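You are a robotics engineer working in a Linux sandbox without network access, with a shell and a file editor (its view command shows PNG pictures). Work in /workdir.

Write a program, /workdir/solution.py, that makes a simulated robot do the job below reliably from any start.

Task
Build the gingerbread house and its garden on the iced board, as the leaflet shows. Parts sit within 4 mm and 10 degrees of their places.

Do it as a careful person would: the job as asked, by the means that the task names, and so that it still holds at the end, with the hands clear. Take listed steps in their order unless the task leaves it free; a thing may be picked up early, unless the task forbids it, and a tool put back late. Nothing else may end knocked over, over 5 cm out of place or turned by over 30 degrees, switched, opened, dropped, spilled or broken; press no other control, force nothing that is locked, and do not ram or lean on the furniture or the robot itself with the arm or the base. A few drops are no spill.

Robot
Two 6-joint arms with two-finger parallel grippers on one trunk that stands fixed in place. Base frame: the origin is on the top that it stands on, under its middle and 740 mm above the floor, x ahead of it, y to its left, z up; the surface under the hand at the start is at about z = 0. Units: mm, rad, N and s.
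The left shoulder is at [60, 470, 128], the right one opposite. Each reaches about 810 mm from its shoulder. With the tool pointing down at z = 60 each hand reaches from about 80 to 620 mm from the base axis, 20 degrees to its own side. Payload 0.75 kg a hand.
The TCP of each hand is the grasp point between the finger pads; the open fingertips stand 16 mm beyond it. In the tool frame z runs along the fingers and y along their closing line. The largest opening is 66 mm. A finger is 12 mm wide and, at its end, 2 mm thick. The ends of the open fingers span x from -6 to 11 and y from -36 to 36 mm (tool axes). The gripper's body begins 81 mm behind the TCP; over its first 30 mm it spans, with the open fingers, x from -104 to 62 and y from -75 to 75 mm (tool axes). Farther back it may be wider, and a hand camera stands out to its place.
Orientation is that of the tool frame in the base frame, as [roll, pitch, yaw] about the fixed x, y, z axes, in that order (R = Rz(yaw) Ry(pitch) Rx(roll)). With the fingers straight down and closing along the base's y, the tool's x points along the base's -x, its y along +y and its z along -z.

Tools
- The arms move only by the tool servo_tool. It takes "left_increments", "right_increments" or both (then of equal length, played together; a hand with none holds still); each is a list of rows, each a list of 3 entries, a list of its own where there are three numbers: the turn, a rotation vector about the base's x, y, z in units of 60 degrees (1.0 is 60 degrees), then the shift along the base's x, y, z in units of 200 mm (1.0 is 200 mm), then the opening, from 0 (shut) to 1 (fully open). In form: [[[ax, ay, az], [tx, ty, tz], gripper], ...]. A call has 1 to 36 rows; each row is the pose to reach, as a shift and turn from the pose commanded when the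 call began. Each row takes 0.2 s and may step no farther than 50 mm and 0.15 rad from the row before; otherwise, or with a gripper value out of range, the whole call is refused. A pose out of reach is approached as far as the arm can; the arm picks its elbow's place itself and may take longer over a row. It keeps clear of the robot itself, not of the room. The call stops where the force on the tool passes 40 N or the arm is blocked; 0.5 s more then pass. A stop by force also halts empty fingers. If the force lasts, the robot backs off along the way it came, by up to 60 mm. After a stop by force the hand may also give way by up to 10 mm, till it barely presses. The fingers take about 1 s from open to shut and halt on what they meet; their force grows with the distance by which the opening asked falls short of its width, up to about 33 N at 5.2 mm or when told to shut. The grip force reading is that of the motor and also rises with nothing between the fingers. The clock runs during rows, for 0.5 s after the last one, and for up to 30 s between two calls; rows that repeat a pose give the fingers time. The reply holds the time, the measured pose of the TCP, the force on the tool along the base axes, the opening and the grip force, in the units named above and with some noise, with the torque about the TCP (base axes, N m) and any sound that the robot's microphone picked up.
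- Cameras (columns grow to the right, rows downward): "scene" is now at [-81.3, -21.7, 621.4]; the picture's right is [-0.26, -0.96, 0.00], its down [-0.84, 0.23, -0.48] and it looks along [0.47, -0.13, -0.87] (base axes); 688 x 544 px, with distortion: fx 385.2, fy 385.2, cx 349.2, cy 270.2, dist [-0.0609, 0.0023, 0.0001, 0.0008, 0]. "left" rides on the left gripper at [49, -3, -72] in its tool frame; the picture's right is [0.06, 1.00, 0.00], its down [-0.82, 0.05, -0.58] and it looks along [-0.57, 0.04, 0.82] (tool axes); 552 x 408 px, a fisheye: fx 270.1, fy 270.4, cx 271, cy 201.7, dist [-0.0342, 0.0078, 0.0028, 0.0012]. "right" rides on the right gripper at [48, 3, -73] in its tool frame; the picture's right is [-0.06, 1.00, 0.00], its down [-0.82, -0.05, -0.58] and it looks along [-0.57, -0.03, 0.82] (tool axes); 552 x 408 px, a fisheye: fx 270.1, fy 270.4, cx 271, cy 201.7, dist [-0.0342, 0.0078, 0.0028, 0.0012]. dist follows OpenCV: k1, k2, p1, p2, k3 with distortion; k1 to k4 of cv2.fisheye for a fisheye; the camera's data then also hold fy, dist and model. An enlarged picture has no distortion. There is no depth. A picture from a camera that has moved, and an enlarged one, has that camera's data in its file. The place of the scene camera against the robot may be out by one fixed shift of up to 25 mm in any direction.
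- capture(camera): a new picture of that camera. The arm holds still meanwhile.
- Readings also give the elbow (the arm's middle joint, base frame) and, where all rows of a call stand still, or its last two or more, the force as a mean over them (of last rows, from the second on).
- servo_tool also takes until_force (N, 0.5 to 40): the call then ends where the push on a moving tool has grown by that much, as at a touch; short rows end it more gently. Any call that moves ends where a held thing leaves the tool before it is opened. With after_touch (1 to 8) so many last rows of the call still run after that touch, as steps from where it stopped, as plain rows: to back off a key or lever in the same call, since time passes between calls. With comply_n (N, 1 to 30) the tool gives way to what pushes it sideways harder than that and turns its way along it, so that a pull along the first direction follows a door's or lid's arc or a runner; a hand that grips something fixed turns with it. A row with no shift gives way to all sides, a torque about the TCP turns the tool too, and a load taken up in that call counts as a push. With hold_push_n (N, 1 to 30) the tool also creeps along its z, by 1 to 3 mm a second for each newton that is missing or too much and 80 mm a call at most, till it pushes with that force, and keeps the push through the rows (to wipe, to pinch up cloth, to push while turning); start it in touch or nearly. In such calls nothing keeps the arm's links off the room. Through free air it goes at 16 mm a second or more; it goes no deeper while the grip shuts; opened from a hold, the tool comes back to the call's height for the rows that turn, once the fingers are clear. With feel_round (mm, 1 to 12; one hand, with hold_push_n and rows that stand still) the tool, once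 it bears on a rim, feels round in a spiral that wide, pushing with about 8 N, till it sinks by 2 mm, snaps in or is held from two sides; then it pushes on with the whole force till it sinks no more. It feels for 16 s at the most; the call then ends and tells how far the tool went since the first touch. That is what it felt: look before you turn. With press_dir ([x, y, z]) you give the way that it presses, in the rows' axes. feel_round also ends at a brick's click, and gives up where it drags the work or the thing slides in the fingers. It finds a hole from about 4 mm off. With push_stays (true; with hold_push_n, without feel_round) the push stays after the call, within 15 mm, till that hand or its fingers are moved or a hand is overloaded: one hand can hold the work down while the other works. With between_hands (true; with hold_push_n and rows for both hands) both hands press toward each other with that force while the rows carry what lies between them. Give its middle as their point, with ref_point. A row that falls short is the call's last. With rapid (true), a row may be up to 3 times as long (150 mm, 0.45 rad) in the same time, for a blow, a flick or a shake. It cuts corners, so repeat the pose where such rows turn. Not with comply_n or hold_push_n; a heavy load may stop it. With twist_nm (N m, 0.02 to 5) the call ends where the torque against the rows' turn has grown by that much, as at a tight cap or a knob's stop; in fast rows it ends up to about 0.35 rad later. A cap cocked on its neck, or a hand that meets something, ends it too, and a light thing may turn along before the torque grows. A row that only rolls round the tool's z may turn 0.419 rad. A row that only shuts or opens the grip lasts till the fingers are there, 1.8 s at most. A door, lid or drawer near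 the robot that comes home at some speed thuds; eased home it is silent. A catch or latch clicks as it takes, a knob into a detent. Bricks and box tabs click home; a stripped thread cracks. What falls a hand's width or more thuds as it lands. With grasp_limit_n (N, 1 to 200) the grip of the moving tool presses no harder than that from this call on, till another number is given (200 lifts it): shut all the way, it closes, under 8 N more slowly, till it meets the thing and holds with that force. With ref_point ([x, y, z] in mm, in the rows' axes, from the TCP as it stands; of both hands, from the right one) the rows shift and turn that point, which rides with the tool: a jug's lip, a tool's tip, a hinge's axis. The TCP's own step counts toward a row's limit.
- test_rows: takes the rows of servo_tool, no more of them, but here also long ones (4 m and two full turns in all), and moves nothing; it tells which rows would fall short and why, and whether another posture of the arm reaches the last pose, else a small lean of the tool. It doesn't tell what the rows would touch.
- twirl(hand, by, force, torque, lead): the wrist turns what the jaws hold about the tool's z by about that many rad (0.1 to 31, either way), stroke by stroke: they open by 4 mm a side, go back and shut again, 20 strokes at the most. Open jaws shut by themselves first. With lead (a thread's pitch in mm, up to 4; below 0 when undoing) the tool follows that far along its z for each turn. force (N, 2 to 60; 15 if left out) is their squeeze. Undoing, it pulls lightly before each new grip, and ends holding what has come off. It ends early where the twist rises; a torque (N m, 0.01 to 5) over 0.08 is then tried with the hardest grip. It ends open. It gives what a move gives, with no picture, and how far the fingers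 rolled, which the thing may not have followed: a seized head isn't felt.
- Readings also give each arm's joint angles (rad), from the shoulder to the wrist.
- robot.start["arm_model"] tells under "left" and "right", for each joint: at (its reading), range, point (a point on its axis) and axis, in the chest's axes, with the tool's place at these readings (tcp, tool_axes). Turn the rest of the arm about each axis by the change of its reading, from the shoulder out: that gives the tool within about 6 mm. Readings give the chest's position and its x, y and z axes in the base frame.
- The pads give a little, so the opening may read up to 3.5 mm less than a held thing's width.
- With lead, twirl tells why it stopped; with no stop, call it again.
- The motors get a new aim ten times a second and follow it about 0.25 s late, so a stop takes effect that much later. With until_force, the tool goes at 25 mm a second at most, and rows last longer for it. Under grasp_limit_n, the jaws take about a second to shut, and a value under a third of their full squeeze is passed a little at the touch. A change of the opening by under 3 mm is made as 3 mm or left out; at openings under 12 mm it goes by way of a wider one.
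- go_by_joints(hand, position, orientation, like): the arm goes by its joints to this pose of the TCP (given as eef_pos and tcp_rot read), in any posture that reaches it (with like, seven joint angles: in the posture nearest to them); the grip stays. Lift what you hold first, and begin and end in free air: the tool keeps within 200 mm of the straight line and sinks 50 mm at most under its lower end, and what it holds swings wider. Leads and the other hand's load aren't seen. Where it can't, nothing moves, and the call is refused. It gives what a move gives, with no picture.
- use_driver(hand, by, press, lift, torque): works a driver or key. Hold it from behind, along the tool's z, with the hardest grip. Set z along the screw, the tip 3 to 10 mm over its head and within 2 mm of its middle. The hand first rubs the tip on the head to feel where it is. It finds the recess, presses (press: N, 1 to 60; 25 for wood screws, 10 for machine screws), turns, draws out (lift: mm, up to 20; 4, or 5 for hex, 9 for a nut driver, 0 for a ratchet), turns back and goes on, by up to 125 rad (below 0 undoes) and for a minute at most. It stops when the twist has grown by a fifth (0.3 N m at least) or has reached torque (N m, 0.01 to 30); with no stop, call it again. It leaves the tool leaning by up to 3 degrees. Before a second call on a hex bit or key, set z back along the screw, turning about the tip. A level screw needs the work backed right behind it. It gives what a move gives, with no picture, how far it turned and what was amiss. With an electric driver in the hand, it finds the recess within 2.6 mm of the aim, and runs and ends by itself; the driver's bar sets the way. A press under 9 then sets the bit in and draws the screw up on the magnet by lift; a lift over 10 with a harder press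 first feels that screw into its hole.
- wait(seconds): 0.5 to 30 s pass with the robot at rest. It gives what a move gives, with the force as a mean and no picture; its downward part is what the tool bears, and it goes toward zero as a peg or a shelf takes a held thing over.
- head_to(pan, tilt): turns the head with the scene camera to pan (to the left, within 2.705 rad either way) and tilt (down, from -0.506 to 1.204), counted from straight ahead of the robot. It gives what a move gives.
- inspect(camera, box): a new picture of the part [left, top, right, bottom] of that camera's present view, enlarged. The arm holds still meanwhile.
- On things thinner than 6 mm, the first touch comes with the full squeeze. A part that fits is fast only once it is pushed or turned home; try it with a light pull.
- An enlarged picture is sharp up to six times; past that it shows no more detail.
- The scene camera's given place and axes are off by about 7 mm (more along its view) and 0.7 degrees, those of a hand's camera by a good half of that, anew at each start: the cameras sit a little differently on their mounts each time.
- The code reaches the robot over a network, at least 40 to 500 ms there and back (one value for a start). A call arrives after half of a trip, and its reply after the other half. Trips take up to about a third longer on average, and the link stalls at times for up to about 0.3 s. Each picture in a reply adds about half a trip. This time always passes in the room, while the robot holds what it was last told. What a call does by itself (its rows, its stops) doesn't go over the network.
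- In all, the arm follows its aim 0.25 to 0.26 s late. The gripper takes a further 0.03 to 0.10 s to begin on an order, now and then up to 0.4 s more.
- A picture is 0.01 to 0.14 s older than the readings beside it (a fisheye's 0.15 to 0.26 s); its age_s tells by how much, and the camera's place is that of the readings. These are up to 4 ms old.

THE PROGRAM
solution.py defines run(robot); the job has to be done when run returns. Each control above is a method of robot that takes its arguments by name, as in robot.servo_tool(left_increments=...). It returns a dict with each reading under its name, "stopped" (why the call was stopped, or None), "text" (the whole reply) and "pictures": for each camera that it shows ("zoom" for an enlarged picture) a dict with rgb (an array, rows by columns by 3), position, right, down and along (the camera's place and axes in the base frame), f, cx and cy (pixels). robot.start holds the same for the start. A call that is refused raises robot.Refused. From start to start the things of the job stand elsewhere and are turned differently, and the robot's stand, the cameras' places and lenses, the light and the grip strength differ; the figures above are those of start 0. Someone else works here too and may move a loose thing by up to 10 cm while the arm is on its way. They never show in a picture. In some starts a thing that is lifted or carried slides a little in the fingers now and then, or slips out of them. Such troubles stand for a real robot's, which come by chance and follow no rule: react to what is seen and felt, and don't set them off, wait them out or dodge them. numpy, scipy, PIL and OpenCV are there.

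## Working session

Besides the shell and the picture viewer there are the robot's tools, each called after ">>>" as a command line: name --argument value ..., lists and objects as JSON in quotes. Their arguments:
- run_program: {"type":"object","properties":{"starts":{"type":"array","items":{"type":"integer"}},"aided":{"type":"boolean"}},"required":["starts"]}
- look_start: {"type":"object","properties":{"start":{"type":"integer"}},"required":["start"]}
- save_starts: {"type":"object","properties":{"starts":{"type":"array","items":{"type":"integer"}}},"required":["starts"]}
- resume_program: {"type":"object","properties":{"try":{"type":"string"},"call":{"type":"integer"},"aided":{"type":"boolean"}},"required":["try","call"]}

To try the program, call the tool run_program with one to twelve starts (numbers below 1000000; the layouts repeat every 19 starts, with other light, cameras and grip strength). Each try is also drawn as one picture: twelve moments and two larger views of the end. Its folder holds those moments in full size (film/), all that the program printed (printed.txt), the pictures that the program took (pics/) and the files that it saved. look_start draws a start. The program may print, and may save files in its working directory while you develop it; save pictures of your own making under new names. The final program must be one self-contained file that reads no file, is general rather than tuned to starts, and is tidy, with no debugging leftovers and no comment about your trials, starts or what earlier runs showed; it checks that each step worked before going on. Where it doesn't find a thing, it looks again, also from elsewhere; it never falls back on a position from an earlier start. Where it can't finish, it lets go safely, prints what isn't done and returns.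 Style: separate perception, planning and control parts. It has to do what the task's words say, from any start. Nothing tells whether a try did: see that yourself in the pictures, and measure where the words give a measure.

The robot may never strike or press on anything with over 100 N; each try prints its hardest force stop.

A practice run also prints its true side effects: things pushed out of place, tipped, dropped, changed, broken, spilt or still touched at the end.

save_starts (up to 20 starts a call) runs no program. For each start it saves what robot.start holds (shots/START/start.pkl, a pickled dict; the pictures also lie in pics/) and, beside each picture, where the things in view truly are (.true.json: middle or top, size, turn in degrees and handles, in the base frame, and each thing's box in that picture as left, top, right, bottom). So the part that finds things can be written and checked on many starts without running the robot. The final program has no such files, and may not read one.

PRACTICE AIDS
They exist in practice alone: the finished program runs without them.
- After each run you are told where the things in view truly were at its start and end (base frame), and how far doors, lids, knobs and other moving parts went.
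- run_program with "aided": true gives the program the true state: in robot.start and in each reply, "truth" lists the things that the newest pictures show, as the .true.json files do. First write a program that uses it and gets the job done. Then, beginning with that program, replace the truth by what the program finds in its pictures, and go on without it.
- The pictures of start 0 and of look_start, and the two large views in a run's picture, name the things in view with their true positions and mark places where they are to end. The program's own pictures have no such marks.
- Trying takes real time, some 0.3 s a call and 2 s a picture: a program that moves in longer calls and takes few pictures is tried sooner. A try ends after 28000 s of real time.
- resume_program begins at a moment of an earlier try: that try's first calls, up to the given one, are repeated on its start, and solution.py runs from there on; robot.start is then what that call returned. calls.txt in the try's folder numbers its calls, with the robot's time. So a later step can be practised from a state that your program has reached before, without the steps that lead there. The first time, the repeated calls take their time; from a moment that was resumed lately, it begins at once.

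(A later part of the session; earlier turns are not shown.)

View /workdir/v/a.png

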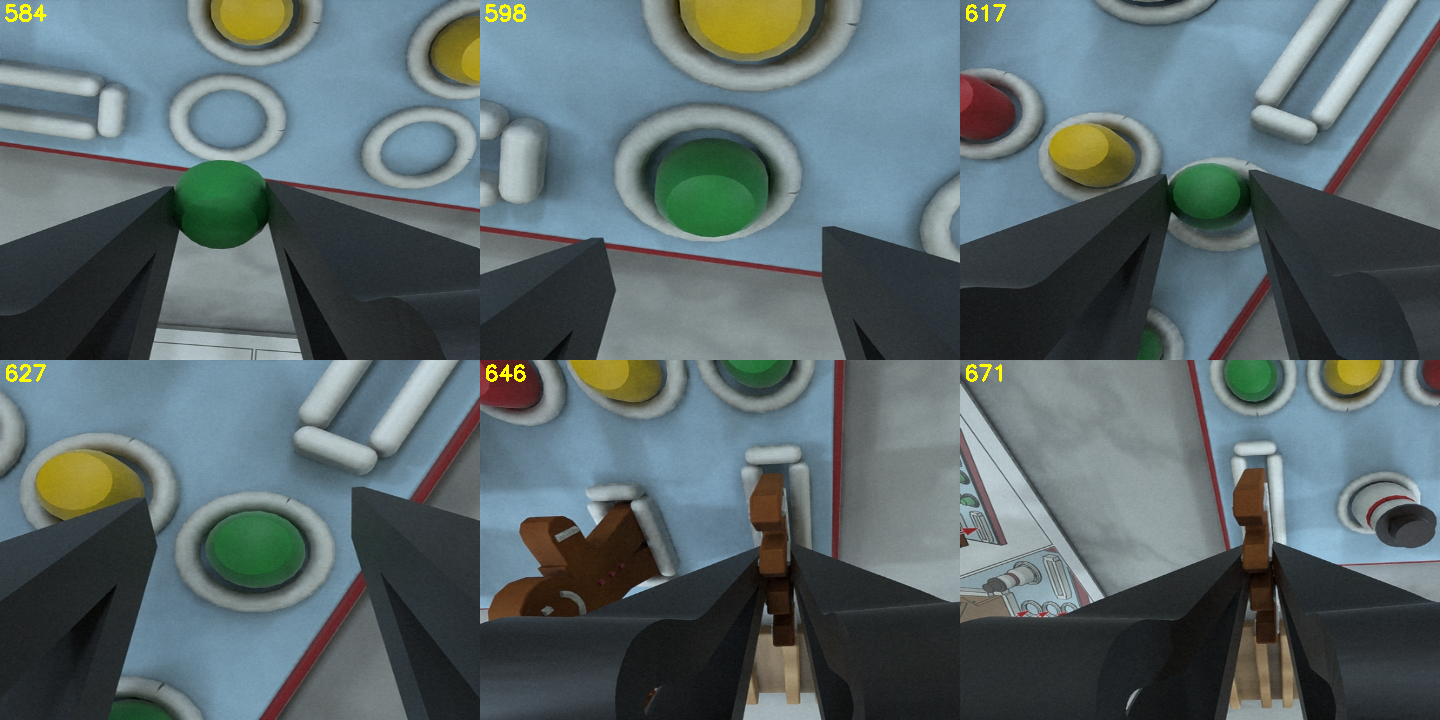

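>>> run_program --starts '[193,194,195,196,197,198,200,228,230,237,207,201]'

```text
start 193: the program ran to its end; ended at 1217 s after 736 calls; force stops 0; side effects: none; picture: runs/047_start193/film.png
truly, at the start (base frame, mm): iced cake board middle [391.0, -44.0, 11.0], turned -89.0 degrees; window gable middle [491.0, 224.0, 62.0], turned -97.0 degrees; door gable middle [449.0, 230.0, 62.0], turned -97.0 degrees; gingerbread wall middle [366.0, 240.0, 40.0], turned -97.0 degrees; gingerbread wall middle [407.0, 235.0, 40.0], turned -97.0 degrees; gingerbread roof middle [376.0, 380.0, 10.0], turned 107.0 degrees; gingerbread roof middle [199.0, 347.0, 10.0], turned 160.0 degrees; gingerbread chimney middle [591.0, 287.0, 20.0], turned -115.0 degrees; gingerbread tree middle [462.0, -269.0, 50.0], turned -89.0 degrees; gingerbread tree middle [504.0, -268.0, 50.0], turned -89.0 degrees; gingerbread man middle [420.0, -270.0, 44.0], turned -89.0 degrees; sugar snowman middle [219.0, -222.0, 24.0], turned -90.0 degrees; gingerbread fence middle [336.0, -271.0, 29.0], turned -89.0 degrees; gingerbread fence middle [378.0, -270.0, 29.0], turned -89.0 degrees; red gumdrop middle [153.0, -86.0, 9.0], turned 67.0 degrees; red gumdrop middle [200.0, -392.0, 9.0], turned 78.0 degrees
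truly, at the end (base frame, mm): iced cake board middle [391.0, -44.0, 11.0], turned -89.0 degrees; window gable middle [485.0, -44.0, 66.0], turned 90.0 degrees; door gable middle [397.0, -44.0, 66.0], turned 90.0 degrees; gingerbread wall middle [441.0, -1.0, 44.0], turned -179.0 degrees; gingerbread wall middle [440.0, -87.0, 44.0], turned 1.0 degrees; gingerbread roof middle [442.0, -4.0, 98.0], turned 90.0 degrees; gingerbread roof middle [440.0, -83.0, 98.0], turned 90.0 degrees; gingerbread chimney middle [440.0, -44.0, 135.0], turned 90.0 degrees; gingerbread tree middle [443.0, -144.0, 54.0], turned -90.0 degrees; gingerbread tree middle [441.0, 57.0, 54.0], turned -89.0 degrees; gingerbread man middle [348.0, 43.0, 48.0], turned 91.0 degrees; sugar snowman middle [350.0, -132.0, 38.0], turned -171.0 degrees; gingerbread fence middle [297.0, -133.0, 33.0], turned -90.0 degrees; gingerbread fence middle [296.0, 43.0, 33.0], turned 90.0 degrees; red gumdrop middle [364.0, -19.0, 23.0], turned -107.0 degrees; red gumdrop middle [365.0, -71.0, 23.0], turned -76.0 degrees
right red gumdrop: the fingers missed the red gumdrop
The house and its garden are built.

start 194: the program ran to its end; ended at 1098 s after 675 calls; force stops 0; side effects: none; picture: runs/047_start194/film.png
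truly, at the start (base frame, mm): iced cake board middle [358.0, -37.0, 11.0], turned -89.0 degrees; window gable middle [490.0, 249.0, 62.0], turned -76.0 degrees; door gable middle [449.0, 239.0, 62.0], turned -76.0 degrees; gingerbread wall middle [367.0, 219.0, 40.0], turned -76.0 degrees; gingerbread wall middle [408.0, 229.0, 40.0], turned -76.0 degrees; gingerbread roof middle [128.0, 112.0, 10.0], turned -178.0 degrees; gingerbread roof middle [136.0, 300.0, 10.0], turned 150.0 degrees; gingerbread chimney middle [295.0, 199.0, 20.0], turned 0.0 degrees; gingerbread tree middle [460.0, -235.0, 50.0], turned -90.0 degrees; gingerbread tree middle [502.0, -235.0, 50.0], turned -90.0 degrees; gingerbread man middle [418.0, -235.0, 44.0], turned -90.0 degrees; sugar snowman middle [152.0, -325.0, 24.0], turned 146.0 degrees; gingerbread fence middle [334.0, -235.0, 29.0], turned -90.0 degrees; gingerbread fence middle [376.0, -235.0, 29.0], turned -90.0 degrees; red gumdrop middle [389.0, -391.0, 9.0], turned -17.0 degrees; red gumdrop middle [426.0, -330.0, 9.0], turned 17.0 degrees
truly, at the end (base frame, mm): iced cake board middle [358.0, -37.0, 11.0], turned -89.0 degrees; window gable middle [451.0, -36.0, 66.0], turned -89.0 degrees; door gable middle [364.0, -38.0, 66.0], turned 91.0 degrees; gingerbread wall middle [406.0, 6.0, 44.0], turned -179.0 degrees; gingerbread wall middle [407.0, -81.0, 44.0], turned 1.0 degrees; gingerbread roof middle [408.0, -76.0, 98.0], turned -89.0 degrees; gingerbread roof middle [407.0, 3.0, 98.0], turned 91.0 degrees; gingerbread chimney middle [408.0, -37.0, 135.0], turned 91.0 degrees; gingerbread tree middle [407.0, 64.0, 54.0], turned -90.0 degrees; gingerbread tree middle [409.0, -137.0, 54.0], turned -89.0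 degrees; gingerbread man middle [315.0, 52.0, 48.0], turned 91.0 degrees; sugar snowman middle [318.0, -124.0, 38.0], turned -108.0 degrees; gingerbread fence middle [265.0, -126.0, 33.0], turned -89.0 degrees; gingerbread fence middle [264.0, 50.0, 33.0], turned -89.0 degrees; red gumdrop middle [331.0, -12.0, 23.0], turned 126.0 degrees; red gumdrop middle [332.0, -63.0, 23.0], turned 153.0 degrees
The house and its garden are built.

start 195: the program ran to its end; ended at 1138 s after 672 calls; force stops 0; side effects: none; picture: runs/047_start195/film.png
truly, at the start (base frame, mm): iced cake board middle [391.0, -83.0, 11.0], turned -87.0 degrees; window gable middle [488.0, 159.0, 62.0], turned -82.0 degrees; door gable middle [446.0, 153.0, 62.0], turned -82.0 degrees; gingerbread wall middle [363.0, 141.0, 40.0], turned -82.0 degrees; gingerbread wall middle [404.0, 147.0, 40.0], turned -82.0 degrees; gingerbread roof middle [150.0, 84.0, 10.0], turned -174.0 degrees; gingerbread roof middle [381.0, 317.0, 10.0], turned 14.0 degrees; gingerbread chimney middle [275.0, 141.0, 20.0], turned 140.0 degrees; gingerbread tree middle [431.0, -287.0, 50.0], turned -92.0 degrees; gingerbread tree middle [473.0, -289.0, 50.0], turned -92.0 degrees; gingerbread man middle [390.0, -285.0, 44.0], turned -92.0 degrees; sugar snowman middle [308.0, -381.0, 24.0], turned -6.0 degrees; gingerbread fence middle [306.0, -282.0, 29.0], turned -92.0 degrees; gingerbread fence middle [348.0, -283.0, 29.0], turned -92.0 degrees; red gumdrop middle [199.0, -24.0, 9.0], turned 21.0 degrees; red gumdrop middle [226.0, -74.0, 9.0], turned -62.0 degrees
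truly, at the end (base frame, mm): iced cake board middle [391.0, -84.0, 11.0], turned -87.0 degrees; window gable middle [485.0, -79.0, 66.0], turned -87.0 degrees; door gable middle [397.0, -84.0, 66.0], turned -87.0 degrees; gingerbread wall middle [437.0, -38.0, 44.0], turned -177.0 degrees; gingerbread wall middle [442.0, -125.0, 44.0], turned -177.0 degrees; gingerbread roof middle [444.0, -121.0, 98.0], turned -87.0 degrees; gingerbread roof middle [439.0, -42.0, 98.0], turned 93.0 degrees; gingerbread chimney middle [441.0, -82.0, 135.0], turned -87.0 degrees; gingerbread tree middle [446.0, -182.0, 54.0], turned -87.0 degrees; gingerbread tree middle [436.0, 19.0, 54.0], turned -87.0 degrees; gingerbread man middle [344.0, 2.0, 48.0], turned -87.0 degrees; sugar snowman middle [354.0, -173.0, 38.0], turned -103.0 degrees; gingerbread fence middle [293.0, 0.0, 33.0], turned 93.0 degrees; gingerbread fence middle [301.0, -176.0, 33.0], turned -87.0 degrees; red gumdrop middle [367.0, -110.0, 23.0], turned -174.0 degrees; red gumdrop middle [363.0, -60.0, 23.0], turned -170.0 degrees
The house and its garden are built.

start 196: the program ran to its end; ended at 1361 s after 833 calls; force stops 0; side effects: none; picture: runs/047_start196/film.png
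truly, at the start (base frame, mm): iced cake board middle [376.0, -37.0, 11.0], turned -86.0 degrees; window gable middle [452.0, 223.0, 62.0], turned -101.0 degrees; door gable middle [411.0, 231.0, 62.0], turned -101.0 degrees; gingerbread wall middle [328.0, 246.0, 40.0], turned -101.0 degrees; gingerbread wall middle [370.0, 238.0, 40.0], turned -101.0 degrees; gingerbread roof middle [125.0, 68.0, 10.0], turned 96.0 degrees; gingerbread roof middle [222.0, 318.0, 10.0], turned -15.0 degrees; gingerbread chimney middle [478.0, 357.0, 20.0], turned 60.0 degrees; gingerbread tree middle [460.0, -235.0, 50.0], turned -90.0 degrees; gingerbread tree middle [502.0, -235.0, 50.0], turned -90.0 degrees; gingerbread man middle [418.0, -235.0, 44.0], turned -90.0 degrees; sugar snowman middle [154.0, -144.0, 24.0], turned -167.0 degrees; gingerbread fence middle [334.0, -235.0, 29.0], turned -90.0 degrees; gingerbread fence middle [376.0, -235.0, 29.0], turned -90.0 degrees; red gumdrop middle [134.0, -316.0, 9.0], turned -133.0 degrees; red gumdrop middle [213.0, -107.0, 9.0], turned -100.0 degrees
truly, at the end (base frame, mm): iced cake board middle [376.0, -37.0, 11.0], turned -86.0 degrees; window gable middle [469.0, -30.0, 66.0], turned -86.0 degrees; door gable middle [382.0, -36.0, 66.0], turned 94.0 degrees; gingerbread wall middle [423.0, 9.0, 44.0], turned -176.0 degrees; gingerbread wall middle [429.0, -77.0, 44.0], turned -176.0 degrees; gingerbread roof middle [426.0, -73.0, 98.0], turned -86.0 degrees; gingerbread roof middle [424.0, 6.0, 98.0], turned -86.0 degrees; gingerbread chimney middle [426.0, -33.0, 135.0], turned -86.0 degrees; gingerbread tree middle [418.0, 66.0, 54.0], turned -86.0 degrees; gingerbread tree middle [433.0, -135.0, 54.0], turned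 -86.0 degrees; gingerbread man middle [328.0, 48.0, 48.0], turned 95.0 degrees; sugar snowman middle [341.0, -128.0, 38.0], turned 51.0 degrees; gingerbread fence middle [289.0, -131.0, 33.0], turned 94.0 degrees; gingerbread fence middle [277.0, 45.0, 33.0], turned 94.0 degrees; red gumdrop middle [348.0, -13.0, 23.0], turned 74.0 degrees; red gumdrop middle [351.0, -65.0, 23.0], turned 140.0 degrees
window gable: a move was stopped: stopped in row 6 (left hand): the held thing left the tool; the commanded pose is now the measured one
left tree: the fingers missed the tree
man: the man has slid in the fingers
man: the man didn't go home
right yellow gumdrop: the yellow gumdrop isn't where it was
The house and its garden are built.

start 197: the program ran to its end; ended at 665 s after 368 calls; force stops 0; side effects: none; picture: runs/047_start197/film.png
truly, at the start (base frame, mm): iced cake board middle [369.0, 20.0, 11.0], turned -93.0 degrees; window gable middle [414.0, 292.0, 62.0], turned -73.0 degrees; door gable middle [373.0, 281.0, 62.0], turned -73.0 degrees; gingerbread wall middle [293.0, 257.0, 40.0], turned -73.0 degrees; gingerbread wall middle [333.0, 269.0, 40.0], turned -73.0 degrees; gingerbread roof middle [130.0, 97.0, 10.0], turned -4.0 degrees; gingerbread roof middle [76.0, 247.0, 10.0], turned -31.0 degrees; gingerbread chimney middle [266.0, 457.0, 20.0], turned 19.0 degrees; gingerbread tree middle [406.0, -216.0, 50.0], turned -95.0 degrees; gingerbread tree middle [448.0, -220.0, 50.0], turned -95.0 degrees; gingerbread man middle [364.0, -213.0, 44.0], turned -95.0 degrees; sugar snowman middle [114.0, -42.0, 24.0], turned -115.0 degrees; gingerbread fence middle [281.0, -206.0, 29.0], turned -95.0 degrees; gingerbread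 fence middle [323.0, -209.0, 29.0], turned -95.0 degrees; red gumdrop middle [217.0, -131.0, 9.0], turned 85.0 degrees; red gumdrop middle [331.0, -337.0, 9.0], turned -45.0 degrees
truly, at the end (base frame, mm): iced cake board middle [369.0, 20.0, 11.0], turned -93.0 degrees; window gable middle [482.0, 13.0, 63.0], turned -93.0 degrees; door gable middle [375.0, 21.0, 66.0], turned 86.0 degrees; gingerbread wall middle [421.0, 60.0, 44.0], turned 177.0 degrees; gingerbread wall middle [416.0, -25.0, 44.0], turned -3.0 degrees; gingerbread roof middle [479.0, 149.0, 23.0], turned 16.0 degrees; gingerbread roof middle [76.0, 247.0, 10.0], turned -31.0 degrees; gingerbread chimney middle [266.0, 457.0, 20.0], turned 19.0 degrees; gingerbread tree middle [406.0, -216.0, 50.0], turned -95.0 degrees; gingerbread tree middle [448.0, -220.0, 50.0], turned -95.0 degrees; gingerbread man middle [364.0, -213.0, 44.0], turned -95.0 degrees; sugar snowman middle [114.0, -42.0, 24.0], turned -115.0 degrees; gingerbread fence middle [281.0, -206.0, 29.0], turned -95.0 degrees; gingerbread fence middle [323.0, -209.0, 29.0], turned -95.0 degrees; red gumdrop middle [217.0, -131.0, 9.0], turned 85.0 degrees; red gumdrop middle [331.0, -337.0, 9.0], turned -45.0 degrees
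right wall: the wall isn't seen in the fingers
right wall: a move was stopped: stopped in row 12 (left hand): the held thing left the tool; the commanded pose is now the measured one
door gable: the door gable has slid in the fingers
left roof: a move was stopped: stopped in row 7 (left hand): the held thing left the tool; the commanded pose is now the measured one
window gable: the window gable can't be brought there
window gable: the window gable can't be brought there
window gable: the window gable can't be brought there
window gable: the window gable can't be brought there
window gable: the window gable can't be brought there
window gable: the window gable can't be brought there
window gable: the window gable can't be brought there
window gable: the window gable can't be brought there
window gable: the window gable can't be brought there
window gable: the window gable can't be brought there
window gable: the window gable can't be brought there
window gable: the window gable can't be brought there
window gable: the window gable can't be brought there
Not done: window gable, left roof, right roof, chimney, left tree, right tree, snowman, man, left red gumdrop, right red gumdrop, left yellow gumdrop, right yellow gumdrop, left green gumdrop, right green gumdrop, left fence, right fence

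start 198: the program ran to its end; ended at 1328 s after 720 calls; force stops 0; side effects: none; picture: runs/047_start198/film.png
truly, at the start (base frame, mm): iced cake board middle [368.0, -36.0, 11.0], turned -92.0 degrees; window gable middle [484.0, 223.0, 62.0], turned -82.0 degrees; door gable middle [442.0, 218.0, 62.0], turned -82.0 degrees; gingerbread wall middle [359.0, 206.0, 40.0], turned -82.0 degrees; gingerbread wall middle [401.0, 212.0, 40.0], turned -82.0 degrees; gingerbread roof middle [241.0, 166.0, 10.0], turned -79.0 degrees; gingerbread roof middle [199.0, 359.0, 10.0], turned 155.0 degrees; gingerbread chimney middle [391.0, 369.0, 20.0], turned 159.0 degrees; gingerbread tree middle [395.0, -242.0, 50.0], turned -90.0 degrees; gingerbread tree middle [437.0, -242.0, 50.0], turned -90.0 degrees; gingerbread man middle [353.0, -242.0, 44.0], turned -90.0 degrees; sugar snowman middle [399.0, -379.0, 24.0], turned 116.0 degrees; gingerbread fence middle [269.0, -242.0, 29.0], turned -90.0 degrees; gingerbread fence middle [311.0, -242.0, 29.0], turned -90.0 degrees; red gumdrop middle [207.0, 59.0, 9.0], turned -149.0 degrees; red gumdrop middle [178.0, -113.0, 9.0], turned 76.0 degrees
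truly, at the end (base frame, mm): iced cake board middle [368.0, -36.0, 11.0], turned -92.0 degrees; window gable middle [461.0, -39.0, 66.0], turned -92.0 degrees; door gable middle [375.0, -36.0, 66.0], turned -92.0 degrees; gingerbread wall middle [419.0, 6.0, 44.0], turned -2.0 degrees; gingerbread wall middle [416.0, -82.0, 44.0], turned -2.0 degrees; gingerbread roof middle [416.0, -77.0, 98.0], turned 88.0 degrees; gingerbread roof middle [418.0, 2.0, 98.0], turned 88.0 degrees; gingerbread chimney middle [418.0, -38.0, 135.0], turned -92.0 degrees; gingerbread tree middle [415.0, -139.0, 54.0], turned -92.0 degrees; gingerbread tree middle [421.0, 63.0, 54.0], turned -92.0 degrees; gingerbread man middle [329.0, 52.0, 48.0], turned 88.0 degrees; sugar snowman middle [323.0, -122.0, 38.0], turned -115.0 degrees; gingerbread fence middle [269.0, -242.0, 29.0], turned -90.0 degrees; gingerbread fence middle [311.0, -242.0, 29.0], turned -90.0 degrees; red gumdrop middle [341.0, -61.0, 23.0], turned 134.0 degrees; red gumdrop middle [343.0, -10.0, 23.0], turned -78.0 degrees
left wall: the wall has slid in the fingers
right red gumdrop: the red gumdrop isn't where it was
right yellow gumdrop: a move was stopped: stopped in row 29 (right hand): the held thing left the tool; the commanded pose is now the measured one
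right yellow gumdrop: the yellow gumdrop didn't go home
right yellow gumdrop: the yellow gumdrop didn't go home
right yellow gumdrop: the yellow gumdrop can't be brought there
right yellow gumdrop: the yellow gumdrop can't be brought there
right yellow gumdrop: the yellow gumdrop can't be brought there
right yellow gumdrop: the yellow gumdrop can't be brought there
right yellow gumdrop: the yellow gumdrop can't be brought there
right yellow gumdrop: the yellow gumdrop can't be brought there
right yellow gumdrop: the yellow gumdrop can't be brought there
right yellow gumdrop: the yellow gumdrop can't be brought there
right yellow gumdrop: the yellow gumdrop can't be brought there
right yellow gumdrop: the yellow gumdrop can't be brought there
right yellow gumdrop: a move was stopped: stopped in row 13 (right hand): the held thing left the tool; the commanded pose is now the measured one
Not done: right yellow gumdrop, left green gumdrop, right green gumdrop, left fence, right fence

start 200: the program ran to its end; ended at 1223 s after 711 calls; force stops 0; side effects: none; picture: runs/047_start200/film.png
truly, at the start (base frame, mm): iced cake board middle [405.0, -33.0, 11.0], turned -89.0 degrees; window gable middle [444.0, 201.0, 62.0], turned -88.0 degrees; door gable middle [402.0, 200.0, 62.0], turned -88.0 degrees; gingerbread wall middle [318.0, 198.0, 40.0], turned -88.0 degrees; gingerbread wall middle [360.0, 199.0, 40.0], turned -88.0 degrees; gingerbread roof middle [175.0, -23.0, 10.0], turned -157.0 degrees; gingerbread roof middle [115.0, 238.0, 10.0], turned -139.0 degrees; gingerbread chimney middle [240.0, 185.0, 20.0], turned -139.0 degrees; gingerbread tree middle [429.0, -246.0, 50.0], turned -89.0 degrees; gingerbread tree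 middle [471.0, -245.0, 50.0], turned -89.0 degrees; gingerbread man middle [387.0, -246.0, 44.0], turned -89.0 degrees; sugar snowman middle [205.0, -391.0, 24.0], turned 111.0 degrees; gingerbread fence middle [303.0, -247.0, 29.0], turned -89.0 degrees; gingerbread fence middle [345.0, -247.0, 29.0], turned -89.0 degrees; red gumdrop middle [354.0, -376.0, 9.0], turned 85.0 degrees; red gumdrop middle [259.0, -195.0, 9.0], turned -81.0 degrees
truly, at the end (base frame, mm): iced cake board middle [405.0, -33.0, 11.0], turned -89.0 degrees; window gable middle [499.0, -32.0, 66.0], turned -89.0 degrees; door gable middle [412.0, -33.0, 66.0], turned -89.0 degrees; gingerbread wall middle [454.0, 12.0, 44.0], turned 1.0 degrees; gingerbread wall middle [455.0, -76.0, 44.0], turned -179.0 degrees; gingerbread roof middle [456.0, -72.0, 98.0], turned -89.0 degrees; gingerbread roof middle [455.0, 7.0, 98.0], turned 91.0 degrees; gingerbread chimney middle [455.0, -32.0, 135.0], turned -89.0 degrees; gingerbread tree middle [456.0, -134.0, 54.0], turned -90.0 degrees; gingerbread tree middle [454.0, 68.0, 54.0], turned -89.0 degrees; gingerbread man middle [363.0, 55.0, 48.0], turned 91.0 degrees; sugar snowman middle [365.0, -120.0, 38.0], turned -146.0 degrees; gingerbread fence middle [310.0, 54.0, 33.0], turned 91.0 degrees; gingerbread fence middle [313.0, -122.0, 33.0], turned -89.0 degrees; red gumdrop middle [379.0, -59.0, 23.0], turned -138.0 degrees; red gumdrop middle [378.0, -7.0, 23.0], turned 31.0 degrees
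window gable: the window gable has slid in the fingers
window gable: the window gable has slid in the fingers
left wall: the wall has slid in the fingers
The house and its garden are built.

start 228: the program ran to its end; ended at 1078 s after 683 calls; force stops 0; side effects: none; picture: runs/047_start228/film.png
truly, at the start (base frame, mm): iced cake board middle [342.0, -131.0, 11.0], turned 87.0 degrees; window gable middle [491.0, 106.0, 62.0], turned -94.0 degrees; door gable middle [450.0, 109.0, 62.0], turned -94.0 degrees; gingerbread wall middle [366.0, 116.0, 40.0], turned -94.0 degrees; gingerbread wall middle [408.0, 112.0, 40.0], turned -94.0 degrees; gingerbread roof middle [262.0, 96.0, 10.0], turned -104.0 degrees; gingerbread roof middle [193.0, 260.0, 10.0], turned -89.0 degrees; gingerbread chimney middle [97.0, 31.0, 20.0], turned 159.0 degrees; gingerbread tree middle [432.0, -331.0, 50.0], turned -95.0 degrees; gingerbread tree middle [474.0, -335.0, 50.0], turned -95.0 degrees; gingerbread man middle [391.0, -328.0, 44.0], turned -95.0 degrees; sugar snowman middle [138.0, -251.0, 24.0], turned -139.0 degrees; gingerbread fence middle [307.0, -321.0, 29.0], turned -95.0 degrees; gingerbread fence middle [349.0, -325.0, 29.0], turned -95.0 degrees; red gumdrop middle [212.0, -531.0, 9.0], turned -11.0 degrees; red gumdrop middle [179.0, -83.0, 9.0], turned -99.0 degrees
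truly, at the end (base frame, mm): iced cake board middle [342.0, -131.0, 11.0], turned 87.0 degrees; window gable middle [248.0, -127.0, 66.0], turned -92.0 degrees; door gable middle [335.0, -131.0, 66.0], turned -93.0 degrees; gingerbread wall middle [290.0, -172.0, 44.0], turned -2.0 degrees; gingerbread wall middle [294.0, -85.0, 44.0], turned -3.0 degrees; gingerbread roof middle [290.0, -169.0, 98.0], turned 87.0 degrees; gingerbread roof middle [292.0, -90.0, 98.0], turned -93.0 degrees; gingerbread chimney middle [293.0, -129.0, 135.0], turned 87.0 degrees; gingerbread tree middle [287.0, -229.0, 54.0], turned -93.0 degrees; gingerbread tree middle [297.0, -28.0, 54.0], turned 88.0 degrees; gingerbread man middle [380.0, -220.0, 48.0], turned 87.0 degrees; sugar snowman middle [387.0, -45.0, 38.0], turned -70.0 degrees; gingerbread fence middle [440.0, -47.0, 33.0], turned 88.0 degrees; gingerbread fence middle [431.0, -224.0, 33.0], turned 87.0 degrees; red gumdrop middle [366.0, -159.0, 23.0], turned -37.0 degrees; yellow gumdrop middle [402.0, -109.0, 23.0], turned -55.0 degrees
right wall: the wall has slid in the fingers
The house and its garden are built.

start 230: the program ran to its end; ended at 1265 s after 794 calls; force stops 0; side effects: none; picture: runs/047_start230/film.png
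truly, at the start (base frame, mm): iced cake board middle [194.0, -145.0, 11.0], turned -93.0 degrees; window gable middle [463.0, 84.0, 62.0], turned -84.0 degrees; door gable middle [422.0, 79.0, 62.0], turned -84.0 degrees; gingerbread wall middle [338.0, 70.0, 40.0], turned -84.0 degrees; gingerbread wall middle [380.0, 75.0, 40.0], turned -84.0 degrees; gingerbread roof middle [413.0, 237.0, 10.0], turned -5.0 degrees; gingerbread roof middle [78.0, 129.0, 10.0], turned -86.0 degrees; gingerbread chimney middle [293.0, 258.0, 20.0], turned -70.0 degrees; gingerbread tree middle [459.0, -352.0, 50.0], turned -96.0 degrees; gingerbread tree middle [501.0, -356.0, 50.0], turned -96.0 degrees; gingerbread man middle [418.0, -347.0, 44.0], turned -96.0 degrees; sugar snowman middle [436.0, -206.0, 24.0], turned 97.0 degrees; gingerbread fence middle [334.0, -338.0, 29.0], turned -96.0 degrees; gingerbread fence middle [376.0, -343.0, 29.0], turned -96.0 degrees; red gumdrop middle [182.0, -319.0, 9.0], turned -10.0 degrees; red gumdrop middle [422.0, -58.0, 9.0], turned -92.0 degrees
truly, at the end (base frame, mm): iced cake board middle [222.0, -143.0, 11.0], turned -94.0 degrees; window gable middle [315.0, -149.0, 66.0], turned -94.0 degrees; door gable middle [228.0, -143.0, 66.0], turned -94.0 degrees; gingerbread wall middle [274.0, -103.0, 44.0], turned 177.0 degrees; gingerbread wall middle [269.0, -190.0, 44.0], turned 177.0 degrees; gingerbread roof middle [274.0, -106.0, 98.0], turned -94.0 degrees; gingerbread roof middle [272.0, -186.0, 98.0], turned 86.0 degrees; gingerbread chimney middle [272.0, -146.0, 135.0], turned 86.0 degrees; gingerbread tree middle [279.0, -45.0, 54.0], turned 86.0 degrees; gingerbread tree middle [265.0, -247.0, 54.0], turned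 -93.0 degrees; gingerbread man middle [186.0, -53.0, 48.0], turned -94.0 degrees; sugar snowman middle [175.0, -227.0, 38.0], turned 15.0 degrees; gingerbread fence middle [123.0, -225.0, 33.0], turned -93.0 degrees; gingerbread fence middle [135.0, -50.0, 33.0], turned 86.0 degrees; red gumdrop middle [197.0, -116.0, 23.0], turned -160.0 degrees; red gumdrop middle [194.0, -167.0, 23.0], turned 71.0 degrees
The house and its garden are built.

start 237: the program ran to its end; ended at 1570 s after 817 calls; force stops 0; side effects: none; picture: runs/047_start237/film.png
truly, at the start (base frame, mm): iced cake board middle [209.0, -47.0, 11.0], turned -91.0 degrees; window gable middle [493.0, 217.0, 62.0], turned -97.0 degrees; door gable middle [451.0, 222.0, 62.0], turned -97.0 degrees; gingerbread wall middle [368.0, 232.0, 40.0], turned -97.0 degrees; gingerbread wall middle [409.0, 227.0, 40.0], turned -97.0 degrees; gingerbread roof middle [240.0, 159.0, 10.0], turned -101.0 degrees; gingerbread roof middle [255.0, 323.0, 10.0], turned -114.0 degrees; gingerbread chimney middle [449.0, 370.0, 20.0], turned -7.0 degrees; gingerbread tree middle [460.0, -235.0, 50.0], turned -90.0 degrees; gingerbread tree middle [502.0, -235.0, 50.0], turned -90.0 degrees; gingerbread man middle [418.0, -235.0, 44.0], turned -90.0 degrees; sugar snowman middle [432.0, -24.0, 24.0], turned 88.0 degrees; gingerbread fence middle [334.0, -235.0, 29.0], turned -90.0 degrees; gingerbread fence middle [376.0, -235.0, 29.0], turned -90.0 degrees; red gumdrop middle [354.0, 26.0, 9.0], turned -7.0 degrees; red gumdrop middle [287.0, -302.0, 9.0], turned -15.0 degrees
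truly, at the end (base frame, mm): iced cake board middle [236.0, -47.0, 11.0], turned -90.0 degrees; window gable middle [330.0, -46.0, 66.0], turned 90.0 degrees; door gable middle [243.0, -46.0, 66.0], turned 90.0 degrees; gingerbread wall middle [285.0, -4.0, 44.0], turned 180.0 degrees; gingerbread wall middle [286.0, -91.0, 44.0], turned -180.0 degrees; gingerbread roof middle [286.0, -86.0, 98.0], turned 90.0 degrees; gingerbread roof middle [286.0, -6.0, 98.0], turned -90.0 degrees; gingerbread chimney middle [283.0, -46.0, 135.0], turned -90.0 degrees; gingerbread tree middle [287.0, 54.0, 54.0], turned -90.0 degrees; gingerbread tree middle [287.0, -147.0, 54.0], turned -90.0 degrees; gingerbread man middle [195.0, 41.0, 48.0], turned -90.0 degrees; sugar snowman middle [195.0, -135.0, 38.0], turned 0.0 degrees; gingerbread fence middle [142.0, 41.0, 33.0], turned 90.0 degrees; gingerbread fence middle [143.0, -135.0, 33.0], turned 90.0 degrees; red gumdrop middle [211.0, -72.0, 23.0], turned 121.0 degrees; red gumdrop middle [211.0, -20.0, 23.0], turned -154.0 degrees
board: the fingers missed the snowman
The house and its garden are built.

start 207: the program ran to its end; ended at 1200 s after 692 calls; force stops 0; side effects: none; picture: runs/047_start207/film.png
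truly, at the start (base frame, mm): iced cake board middle [366.0, -23.0, 11.0], turned -90.0 degrees; window gable middle [504.0, 224.0, 62.0], turned -92.0 degrees; door gable middle [462.0, 225.0, 62.0], turned -92.0 degrees; gingerbread wall middle [378.0, 228.0, 40.0], turned -92.0 degrees; gingerbread wall middle [420.0, 227.0, 40.0], turned -92.0 degrees; gingerbread roof middle [168.0, 203.0, 10.0], turned 119.0 degrees; gingerbread roof middle [213.0, 350.0, 10.0], turned 63.0 degrees; gingerbread chimney middle [412.0, 393.0, 20.0], turned -94.0 degrees; gingerbread tree middle [458.0, -250.0, 50.0], turned -83.0 degrees; gingerbread tree middle [499.0, -244.0, 50.0], turned -83.0 degrees; gingerbread man middle [416.0, -255.0, 44.0], turned -83.0 degrees; sugar snowman middle [201.0, -114.0, 24.0], turned 30.0 degrees; gingerbread fence middle [333.0, -266.0, 29.0], turned -83.0 degrees; gingerbread fence middle [374.0, -260.0, 29.0], turned -83.0 degrees; red gumdrop middle [59.0, -214.0, 9.0], turned 25.0 degrees; red gumdrop middle [358.0, -341.0, 9.0], turned 4.0 degrees
truly, at the end (base frame, mm): iced cake board middle [366.0, -23.0, 11.0], turned -91.0 degrees; window gable middle [460.0, -23.0, 66.0], turned -91.0 degrees; door gable middle [373.0, -22.0, 66.0], turned -90.0 degrees; gingerbread wall middle [415.0, 21.0, 44.0], turned 179.0 degrees; gingerbread wall middle [415.0, -66.0, 44.0], turned 0.0 degrees; gingerbread roof middle [415.0, -62.0, 98.0], turned -91.0 degrees; gingerbread roof middle [417.0, 17.0, 98.0], turned 89.0 degrees; gingerbread chimney middle [415.0, -23.0, 135.0], turned 89.0 degrees; gingerbread tree middle [417.0, 78.0, 54.0], turned -91.0 degrees; gingerbread tree middle [415.0, -124.0, 54.0], turned -91.0 degrees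; gingerbread man middle [325.0, 66.0, 48.0], turned 89.0 degrees; sugar snowman middle [323.0, -109.0, 38.0], turned -145.0 degrees; gingerbread fence middle [273.0, 68.0, 33.0], turned 89.0 degrees; gingerbread fence middle [271.0, -109.0, 33.0], turned -90.0 degrees; red gumdrop middle [339.0, 5.0, 23.0], turned -114.0 degrees; red gumdrop middle [341.0, -49.0, 23.0], turned 179.0 degrees
chimney: the chimney isn't where it was
The house and its garden are built.

start 201: the program ran to its end; ended at 1279 s after 699 calls; force stops 0; side effects: none; picture: runs/047_start201/film.png
truly, at the start (base frame, mm): iced cake board middle [383.0, 62.0, 11.0], turned -91.0 degrees; window gable middle [395.0, 284.0, 62.0], turned -111.0 degrees; door gable middle [356.0, 299.0, 62.0], turned -111.0 degrees; gingerbread wall middle [277.0, 329.0, 40.0], turned -111.0 degrees; gingerbread wall middle [316.0, 314.0, 40.0], turned -111.0 degrees; gingerbread roof middle [152.0, 191.0, 10.0], turned 90.0 degrees; gingerbread roof middle [456.0, 466.0, 10.0], turned -89.0 degrees; gingerbread chimney middle [492.0, 298.0, 20.0], turned 82.0 degrees; gingerbread tree middle [443.0, -131.0, 50.0], turned -92.0 degrees; gingerbread tree middle [485.0, -132.0, 50.0], turned -92.0 degrees; gingerbread man middle [401.0, -129.0, 44.0], turned -92.0 degrees; sugar snowman middle [324.0, -220.0, 24.0], turned 75.0 degrees; gingerbread fence middle [317.0, -127.0, 29.0], turned -92.0 degrees; gingerbread fence middle [359.0, -128.0, 29.0], turned -92.0 degrees; red gumdrop middle [487.0, -288.0, 9.0], turned 123.0 degrees; red gumdrop middle [232.0, -91.0, 9.0], turned 124.0 degrees
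truly, at the end (base frame, mm): iced cake board middle [383.0, 62.0, 11.0], turned -91.0 degrees; window gable middle [476.0, 61.0, 66.0], turned 89.0 degrees; door gable middle [389.0, 62.0, 66.0], turned -91.0 degrees; gingerbread wall middle [434.0, 104.0, 44.0], turned 179.0 degrees; gingerbread wall middle [432.0, 17.0, 44.0], turned 179.0 degrees; gingerbread roof middle [432.0, 22.0, 98.0], turned -91.0 degrees; gingerbread roof middle [433.0, 101.0, 98.0], turned -91.0 degrees; gingerbread chimney middle [433.0, 61.0, 135.0], turned 89.0 degrees; gingerbread tree middle [435.0, 162.0, 54.0], turned -90.0 degrees; gingerbread tree middle [433.0, -39.0, 54.0], turned -91.0 degrees; gingerbread man middle [343.0, 150.0, 48.0], turned -91.0 degrees; sugar snowman middle [340.0, -24.0, 38.0], turned -18.0 degrees; gingerbread fence middle [291.0, 151.0, 33.0], turned -91.0 degrees; gingerbread fence middle [289.0, -24.0, 33.0], turned -91.0 degrees; red gumdrop middle [358.0, 36.0, 23.0], turned -114.0 degrees; red gumdrop middle [357.0, 87.0, 23.0], turned -101.0 degrees
left fence: the fingers missed the fence
The house and its garden are built.
```

```bash
cd /workdir; cmp solution.py final_v2.py && echo same; for r in 197 198; do echo == $r; wc -l runs/047_start$r/calls.txt; ls runs/047_start$r/pics | wc -l; done; sed -n 1,3p runs/047_start197/calls.txt | cut -c1-200; grep -n -i "stop\|left the" runs/047_start19[78]/calls.txt | cut -c1-200 | head; ls runs/047_start197/pics | tail -60 | grep png | tr '\n' ' '
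```

```text
same
== 197
368 runs/047_start197/calls.txt
412
== 198
720 runs/047_start198/calls.txt
616
1 0.8 s go_by_joints
2 1.7 s go_by_joints
3 6.1 s servo_tool
385_zoom.png 386_zoom.png 388_zoom.png 389_zoom.png 390_zoom.png 391_zoom.png 392_zoom.png 393_zoom.png 394_zoom.png 395_zoom.png 396_zoom.png 397_zoom.png 398_zoom.png 399_zoom.png 400_zoom.png 401_zoom.png 402_zoom.png 403_zoom.png 404_zoom.png 405_zoom.png 406_zoom.png 407_zoom.png 408_zoom.png 409_zoom.png 410_zoom.png 411_zoom.png 412_zoom.png 413_zoom.png 414_zoom.png 415_zoom.png 
```

View /workdir/runs/047_start197/film.png

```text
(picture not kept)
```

View /workdir/runs/047_start198/film.png

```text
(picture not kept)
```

```bash
cd /workdir; cat > dev/sheet.py <<'EOF'
import sys,glob,cv2,numpy as np
run=sys.argv[1]; ns=[int(n) for n in sys.argv[2].split(',')] if ',' in sys.argv[2] else list(range(*map(int,sys.argv[2].split(':'))))
W=int(sys.argv[3]); out=sys.argv[4]; ims=[]
for n in ns:
    for p in glob.glob(f'/workdir/runs/{run}/pics/{n:03d}_*.png')[:1]:
        im=cv2.resize(cv2.imread(p),(W,W*3//4),interpolation=cv2.INTER_AREA); cv2.putText(im,str(n),(3,15),0,.55,(0,255,255),2); ims.append(im)
c=1500//W; ims+=[ims[0]*0]*(-len(ims)%c)
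cv2.imwrite(f'/workdir/v/{out}.png',np.vstack([np.hstack(ims[i:i+c]) for i in range(0,len(ims),c)]))
EOF
ls runs/047_start198/pics | grep png | sort -n | tail -1; python dev/sheet.py 047_start197 300:340 187 a; awk '$2>930' runs/047_start198/calls.txt | awk '{printf "%s:%s:%s ",$1,int($2),substr($4,1,2)}' | cut -c1-2500; sed -n 1,400p src/35_search.py | sed -n 255,366p
```

```text
777_zoom.png
549:937:se 550:939:wa 551:940:go 552:945:se 553:945:in 554:945:in 555:946:in 556:946:in 557:947:in 558:947:in 559:948:in 560:949:in 561:952:in 562:958:se 563:959:wa 564:960:wa 565:960:in 566:965:se 567:965:in 568:966:in 569:976:se 570:977:wa 571:977:in 572:979:se 573:980:se 574:982:se 575:983:se 576:991:se 577:992:wa 578:992:in 579:992:in 580:995:se 581:996:wa 582:996:in 583:997:in 584:999:se 585:1000:se 586:1001:se 587:1003:wa 588:1003:in 589:1003:in 590:1005:se 591:1006:se 592:1007:se 593:1008:se 594:1009:wa 595:1009:in 596:1009:in 597:1011:se 598:1012:se 599:1013:se 600:1021:se 601:1021:in 602:1021:in 603:1029:se 604:1030:wa 605:1031:in 606:1031:in 607:1045:se 608:1046:wa 609:1046:in 610:1046:in 611:1050:se 612:1051:wa 613:1051:in 614:1051:in 615:1053:se 616:1054:se 617:1056:se 618:1057:se 619:1058:wa 620:1058:in 621:1058:in 622:1060:se 623:1061:se 624:1062:se 625:1063:wa 626:1064:in 627:1064:in 628:1065:se 629:1067:se 630:1068:se 631:1069:se 632:1077:se 633:1077:in 634:1077:in 635:1085:se 636:1086:wa 637:1087:in 638:1087:in 639:1101:se 640:1102:in 641:1109:se 642:1110:wa 643:1110:in 644:1110:in 645:1123:se 646:1124:in 647:1131:se 648:1132:wa 649:1132:in 650:1132:in 651:1146:se 652:1146:in 653:1153:se 654:1154:wa 655:1154:in 656:1154:in 657:1168:se 658:1168:in 659:1175:se 660:1177:wa 661:1177:in 662:1177:in 663:1191:se 664:1191:in 665:1198:se 666:1199:wa 667:1199:in 668:1200:in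 669:1213:se 670:1213:in 671:1220:se 672:1221:wa 673:1221:in 674:1221:in 675:1235:se 676:1235:in 677:1242:se 678:1244:wa 679:1244:in 680:1244:in 681:1258:se 682:1258:in 683:1265:se 684:1266:wa 685:1266:in 686:1266:in 687:1281:se 688:1281:in 689:1288:se 690:1289:wa 691:1289:in 692:1289:in 693:1304:se 694:1304:in 695:1309:se 696:1311:wa 697:1311:go 698:1315:se 699:1315:in 700:1316:in 701:1316:in 702:1316:in 703:1317:in 704:1318:in 705:1318:in 706:1319:in 707:1320:in 708:1321:in 709:1321:in 710:1322:in 711:1323:in 712:1324:in 713:1324:in 714:1324:in 715:1325:in 716:1325:in 717:1326:in 718:1326:in 719:1327:in 720:1327:in 
    met, sought = np.sum([fit.support(thing, view) for thing in things], axis=0)
    return None if sought < 20 else bool(met > 0.42 * sought)


class Scene:
    """The things of the job and where they are. The world's axes are the robot's, as the scene camera gives them."""

    def __init__(self):
        self.board = Thing("board", lost=True)
        self.things, self.grippers = [self.board], []
        floor, pitch = rack_layout()
        for name, load in RACK_LOADS.items():
            rack = Thing(name, lost=True)
            self.things += [rack] + [Thing(part, shift(0, (index - (len(load) - 1) / 2) * pitch, floor), rack, True)
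                                     for index, part in enumerate(load)]
        self.things += [Thing(name, lost=True) for name in LOOSE_PARTS]

    @property
    def known(self):
        return [thing for thing in self.things if not thing.lost]

    @property
    def bodies(self):
        return self.known + self.grippers

    def group(self, thing):
        """The thing and all that stands on it."""
        return [thing] + [other for other in self.things if other is not thing and other.rides_on(thing)]

    def members(self, thing):
        return [member for member in self.group(thing) if not member.lost]

    def suspect(self, place, radius):
        """Have the biscuits on the board near a place looked at closely in the next review."""
        for thing in self.members(self.board):
            if thing.name in BISCUITS and np.linalg.norm(thing.centre - place) < thing.shape.radius + radius:
                thing.showing = np.inf

    def lose(self, thing):
        thing.attach(None)
        thing.haunts.insert(0, thing.centre * (1, 1, 0))
        for member in self.group(thing):
            member.lost, member.showing = True, None

    def confirm(self, eye, thing):
        """Look closely at a known thing and correct its pose. It is lost if it should show there and doesn't."""
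        targets = [thing] if thing is self.board else self.members(thing)
        slotted = thing.name in BISCUITS and thing.parent is not None
        view = eye.view(surroundings(np.concatenate([target.points for target in targets]), 15 + 15 * slotted))
        thing.doubt_rest(0.7 if thing.parent is self.board else 2.5)
        fit = Fit([thing], [(view, targets)], self.bodies)
        if slotted:
            fit.seek(thing.world @ shift(z=2) @ turn(z=np.pi / 2), (3, 9, 0, 0, 7, 0), (0, -19, 19))
        else:
            fit.seek(shift(*thing.centre), (9, 9, 0, 0, 0, 10))
        seen = verdict(fit, targets)
        LOG("confirm", thing.name, seen, fit.departure() / np.repeat([1, DEG], 3), fit=fit)
        if not seen:
            fit.undo()
        if seen is False and (thing.parent is not self.board or (agreement(view, thing, self.bodies) or 1) < 0.7):
            self.lose(thing)

    def examine(self, eye, thing, place, fallen):
        """Look closely at a place. If the lost thing is there, it is found."""
        group, bodies = self.group(thing), self.bodies
        thing.pose, reach = shift(*place), thing.shape.radius + 20
        top = max(member.points[:, 2].max() for member in group)
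        view = eye.view(box(*(middle + np.multiply(SIDES, reach) for middle in place[:2]), (0, top), WHITE)[0])
        novelty, loose, fits = Novelty(view, bodies), fallen or not eye.settled, []
        LOG("shot", self, thing, place, view, fallen)
        matches = novelty.close_matches(group, place, fallen)
        for match, quarter in itertools.product(matches, range(4 if thing is self.board else 1)):
            thing.pose = shift(*match.place) @ match.pose @ turn(z=quarter * np.pi / 2)
            thing.doubt_place((8, 8, 15 if loose else 0.2), 8 if loose else (0.1, 0.1, 8))
            fit = Fit([thing], [(view, group)], bodies + group).scan(shift(*thing.centre), (12, 12, 0, 0, 0, 6))
            fit.refine((24, 16) * fallen + (12, 8, 5, 3))
            met, sought = np.sum([fit.support(member) for member in group], axis=0)
            fits.append((met / max(sought, 1), merit(match), thing.pose, verdict(fit, group), fit))
        share, score, thing.pose, seen, fit = max(fits, key=lambda entry: entry[0] + entry[1])
        LOG("examine", thing.name, place.round(), round(score, 2), round(share, 2), fit=fit)
        if seen and share > 0.6 and score + share > 1.52:
            for member in group:
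                member.lost = False
        return not thing.lost

    def search(self, eye, things, fallen=False, view=None):
        """Look for those of the things that are lost in a camera's whole view. No biscuit stands by itself."""
        view = view or eye.view()
        for name in dict.fromkeys(thing.name for thing in things):
            lost = [thing for thing in things if thing.name == name and thing.lost]
            if lost and (fallen or name not in BISCUITS):
                places = Novelty(view, self.bodies).candidates(self.group(lost[0]), fallen)
                for place in places[:len(lost) + 3 - fallen]:
                    if lost and self.examine(eye, lost[0], place, fallen):
                        lost.pop(0)

    def review(self, eye, view):
        """Check that the known things are still where they were, and search for those that are lost."""
        for thing in self.known:
            held = thing.parent is not None and thing.parent not in self.things
            share = None if thing.lost or held else agreement(view, thing, self.bodies)
            if share is not None and share < (0.65 if thing.showing is None else thing.showing - 0.05):
                LOG("agreement", thing.name, share, thing.showing)
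                self.confirm(eye, thing)
            thing.showing = share
        self.search(eye, [thing for thing in self.things if thing.parent is None], view=view)

    def level(self, eye):
        """Correct the scene camera's pose so that the board, as that camera found it, lies flat on the top."""
        flat = shift(*self.board.pose[:2, 3]) @ turn(z=yaw_of(self.board.pose))
        eye.frame.pose, self.board.pose = flat @ inverse(self.board.pose) @ eye.frame.pose, flat
        eye.settled = True
```

View /workdir/v/a.png

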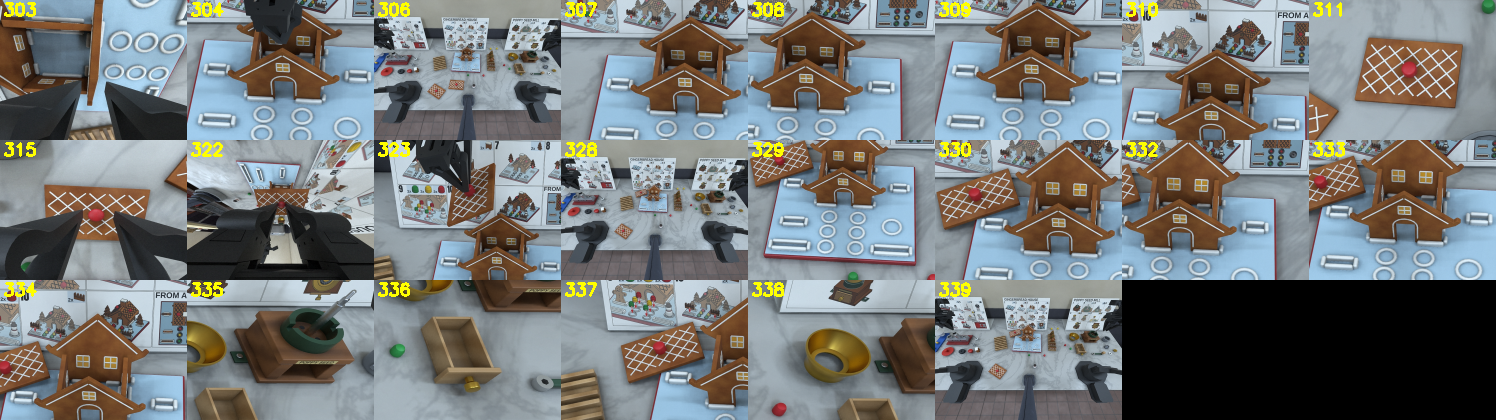

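```bash
cd /workdir; ls runs/047_start198/pics | grep png | sort -n | awk -F_ '$1>595{printf "%s ",$1}' | cut -c1-900; python dev/sheet.py 047_start198 600:690 187 a
```

```text
604 605 606 607 608 609 610 611 612 616 619 620 623 630 631 634 635 640 641 647 648 654 655 658 659 662 663 666 667 673 674 679 680 687 688 691 692 694 697 698 700 703 704 707 710 711 713 716 717 719 722 723 726 729 730 732 735 736 738 741 742 745 748 749 751 756 757 758 759 760 761 762 763 764 765 766 767 768 769 770 771 772 773 774 775 776 777 
```

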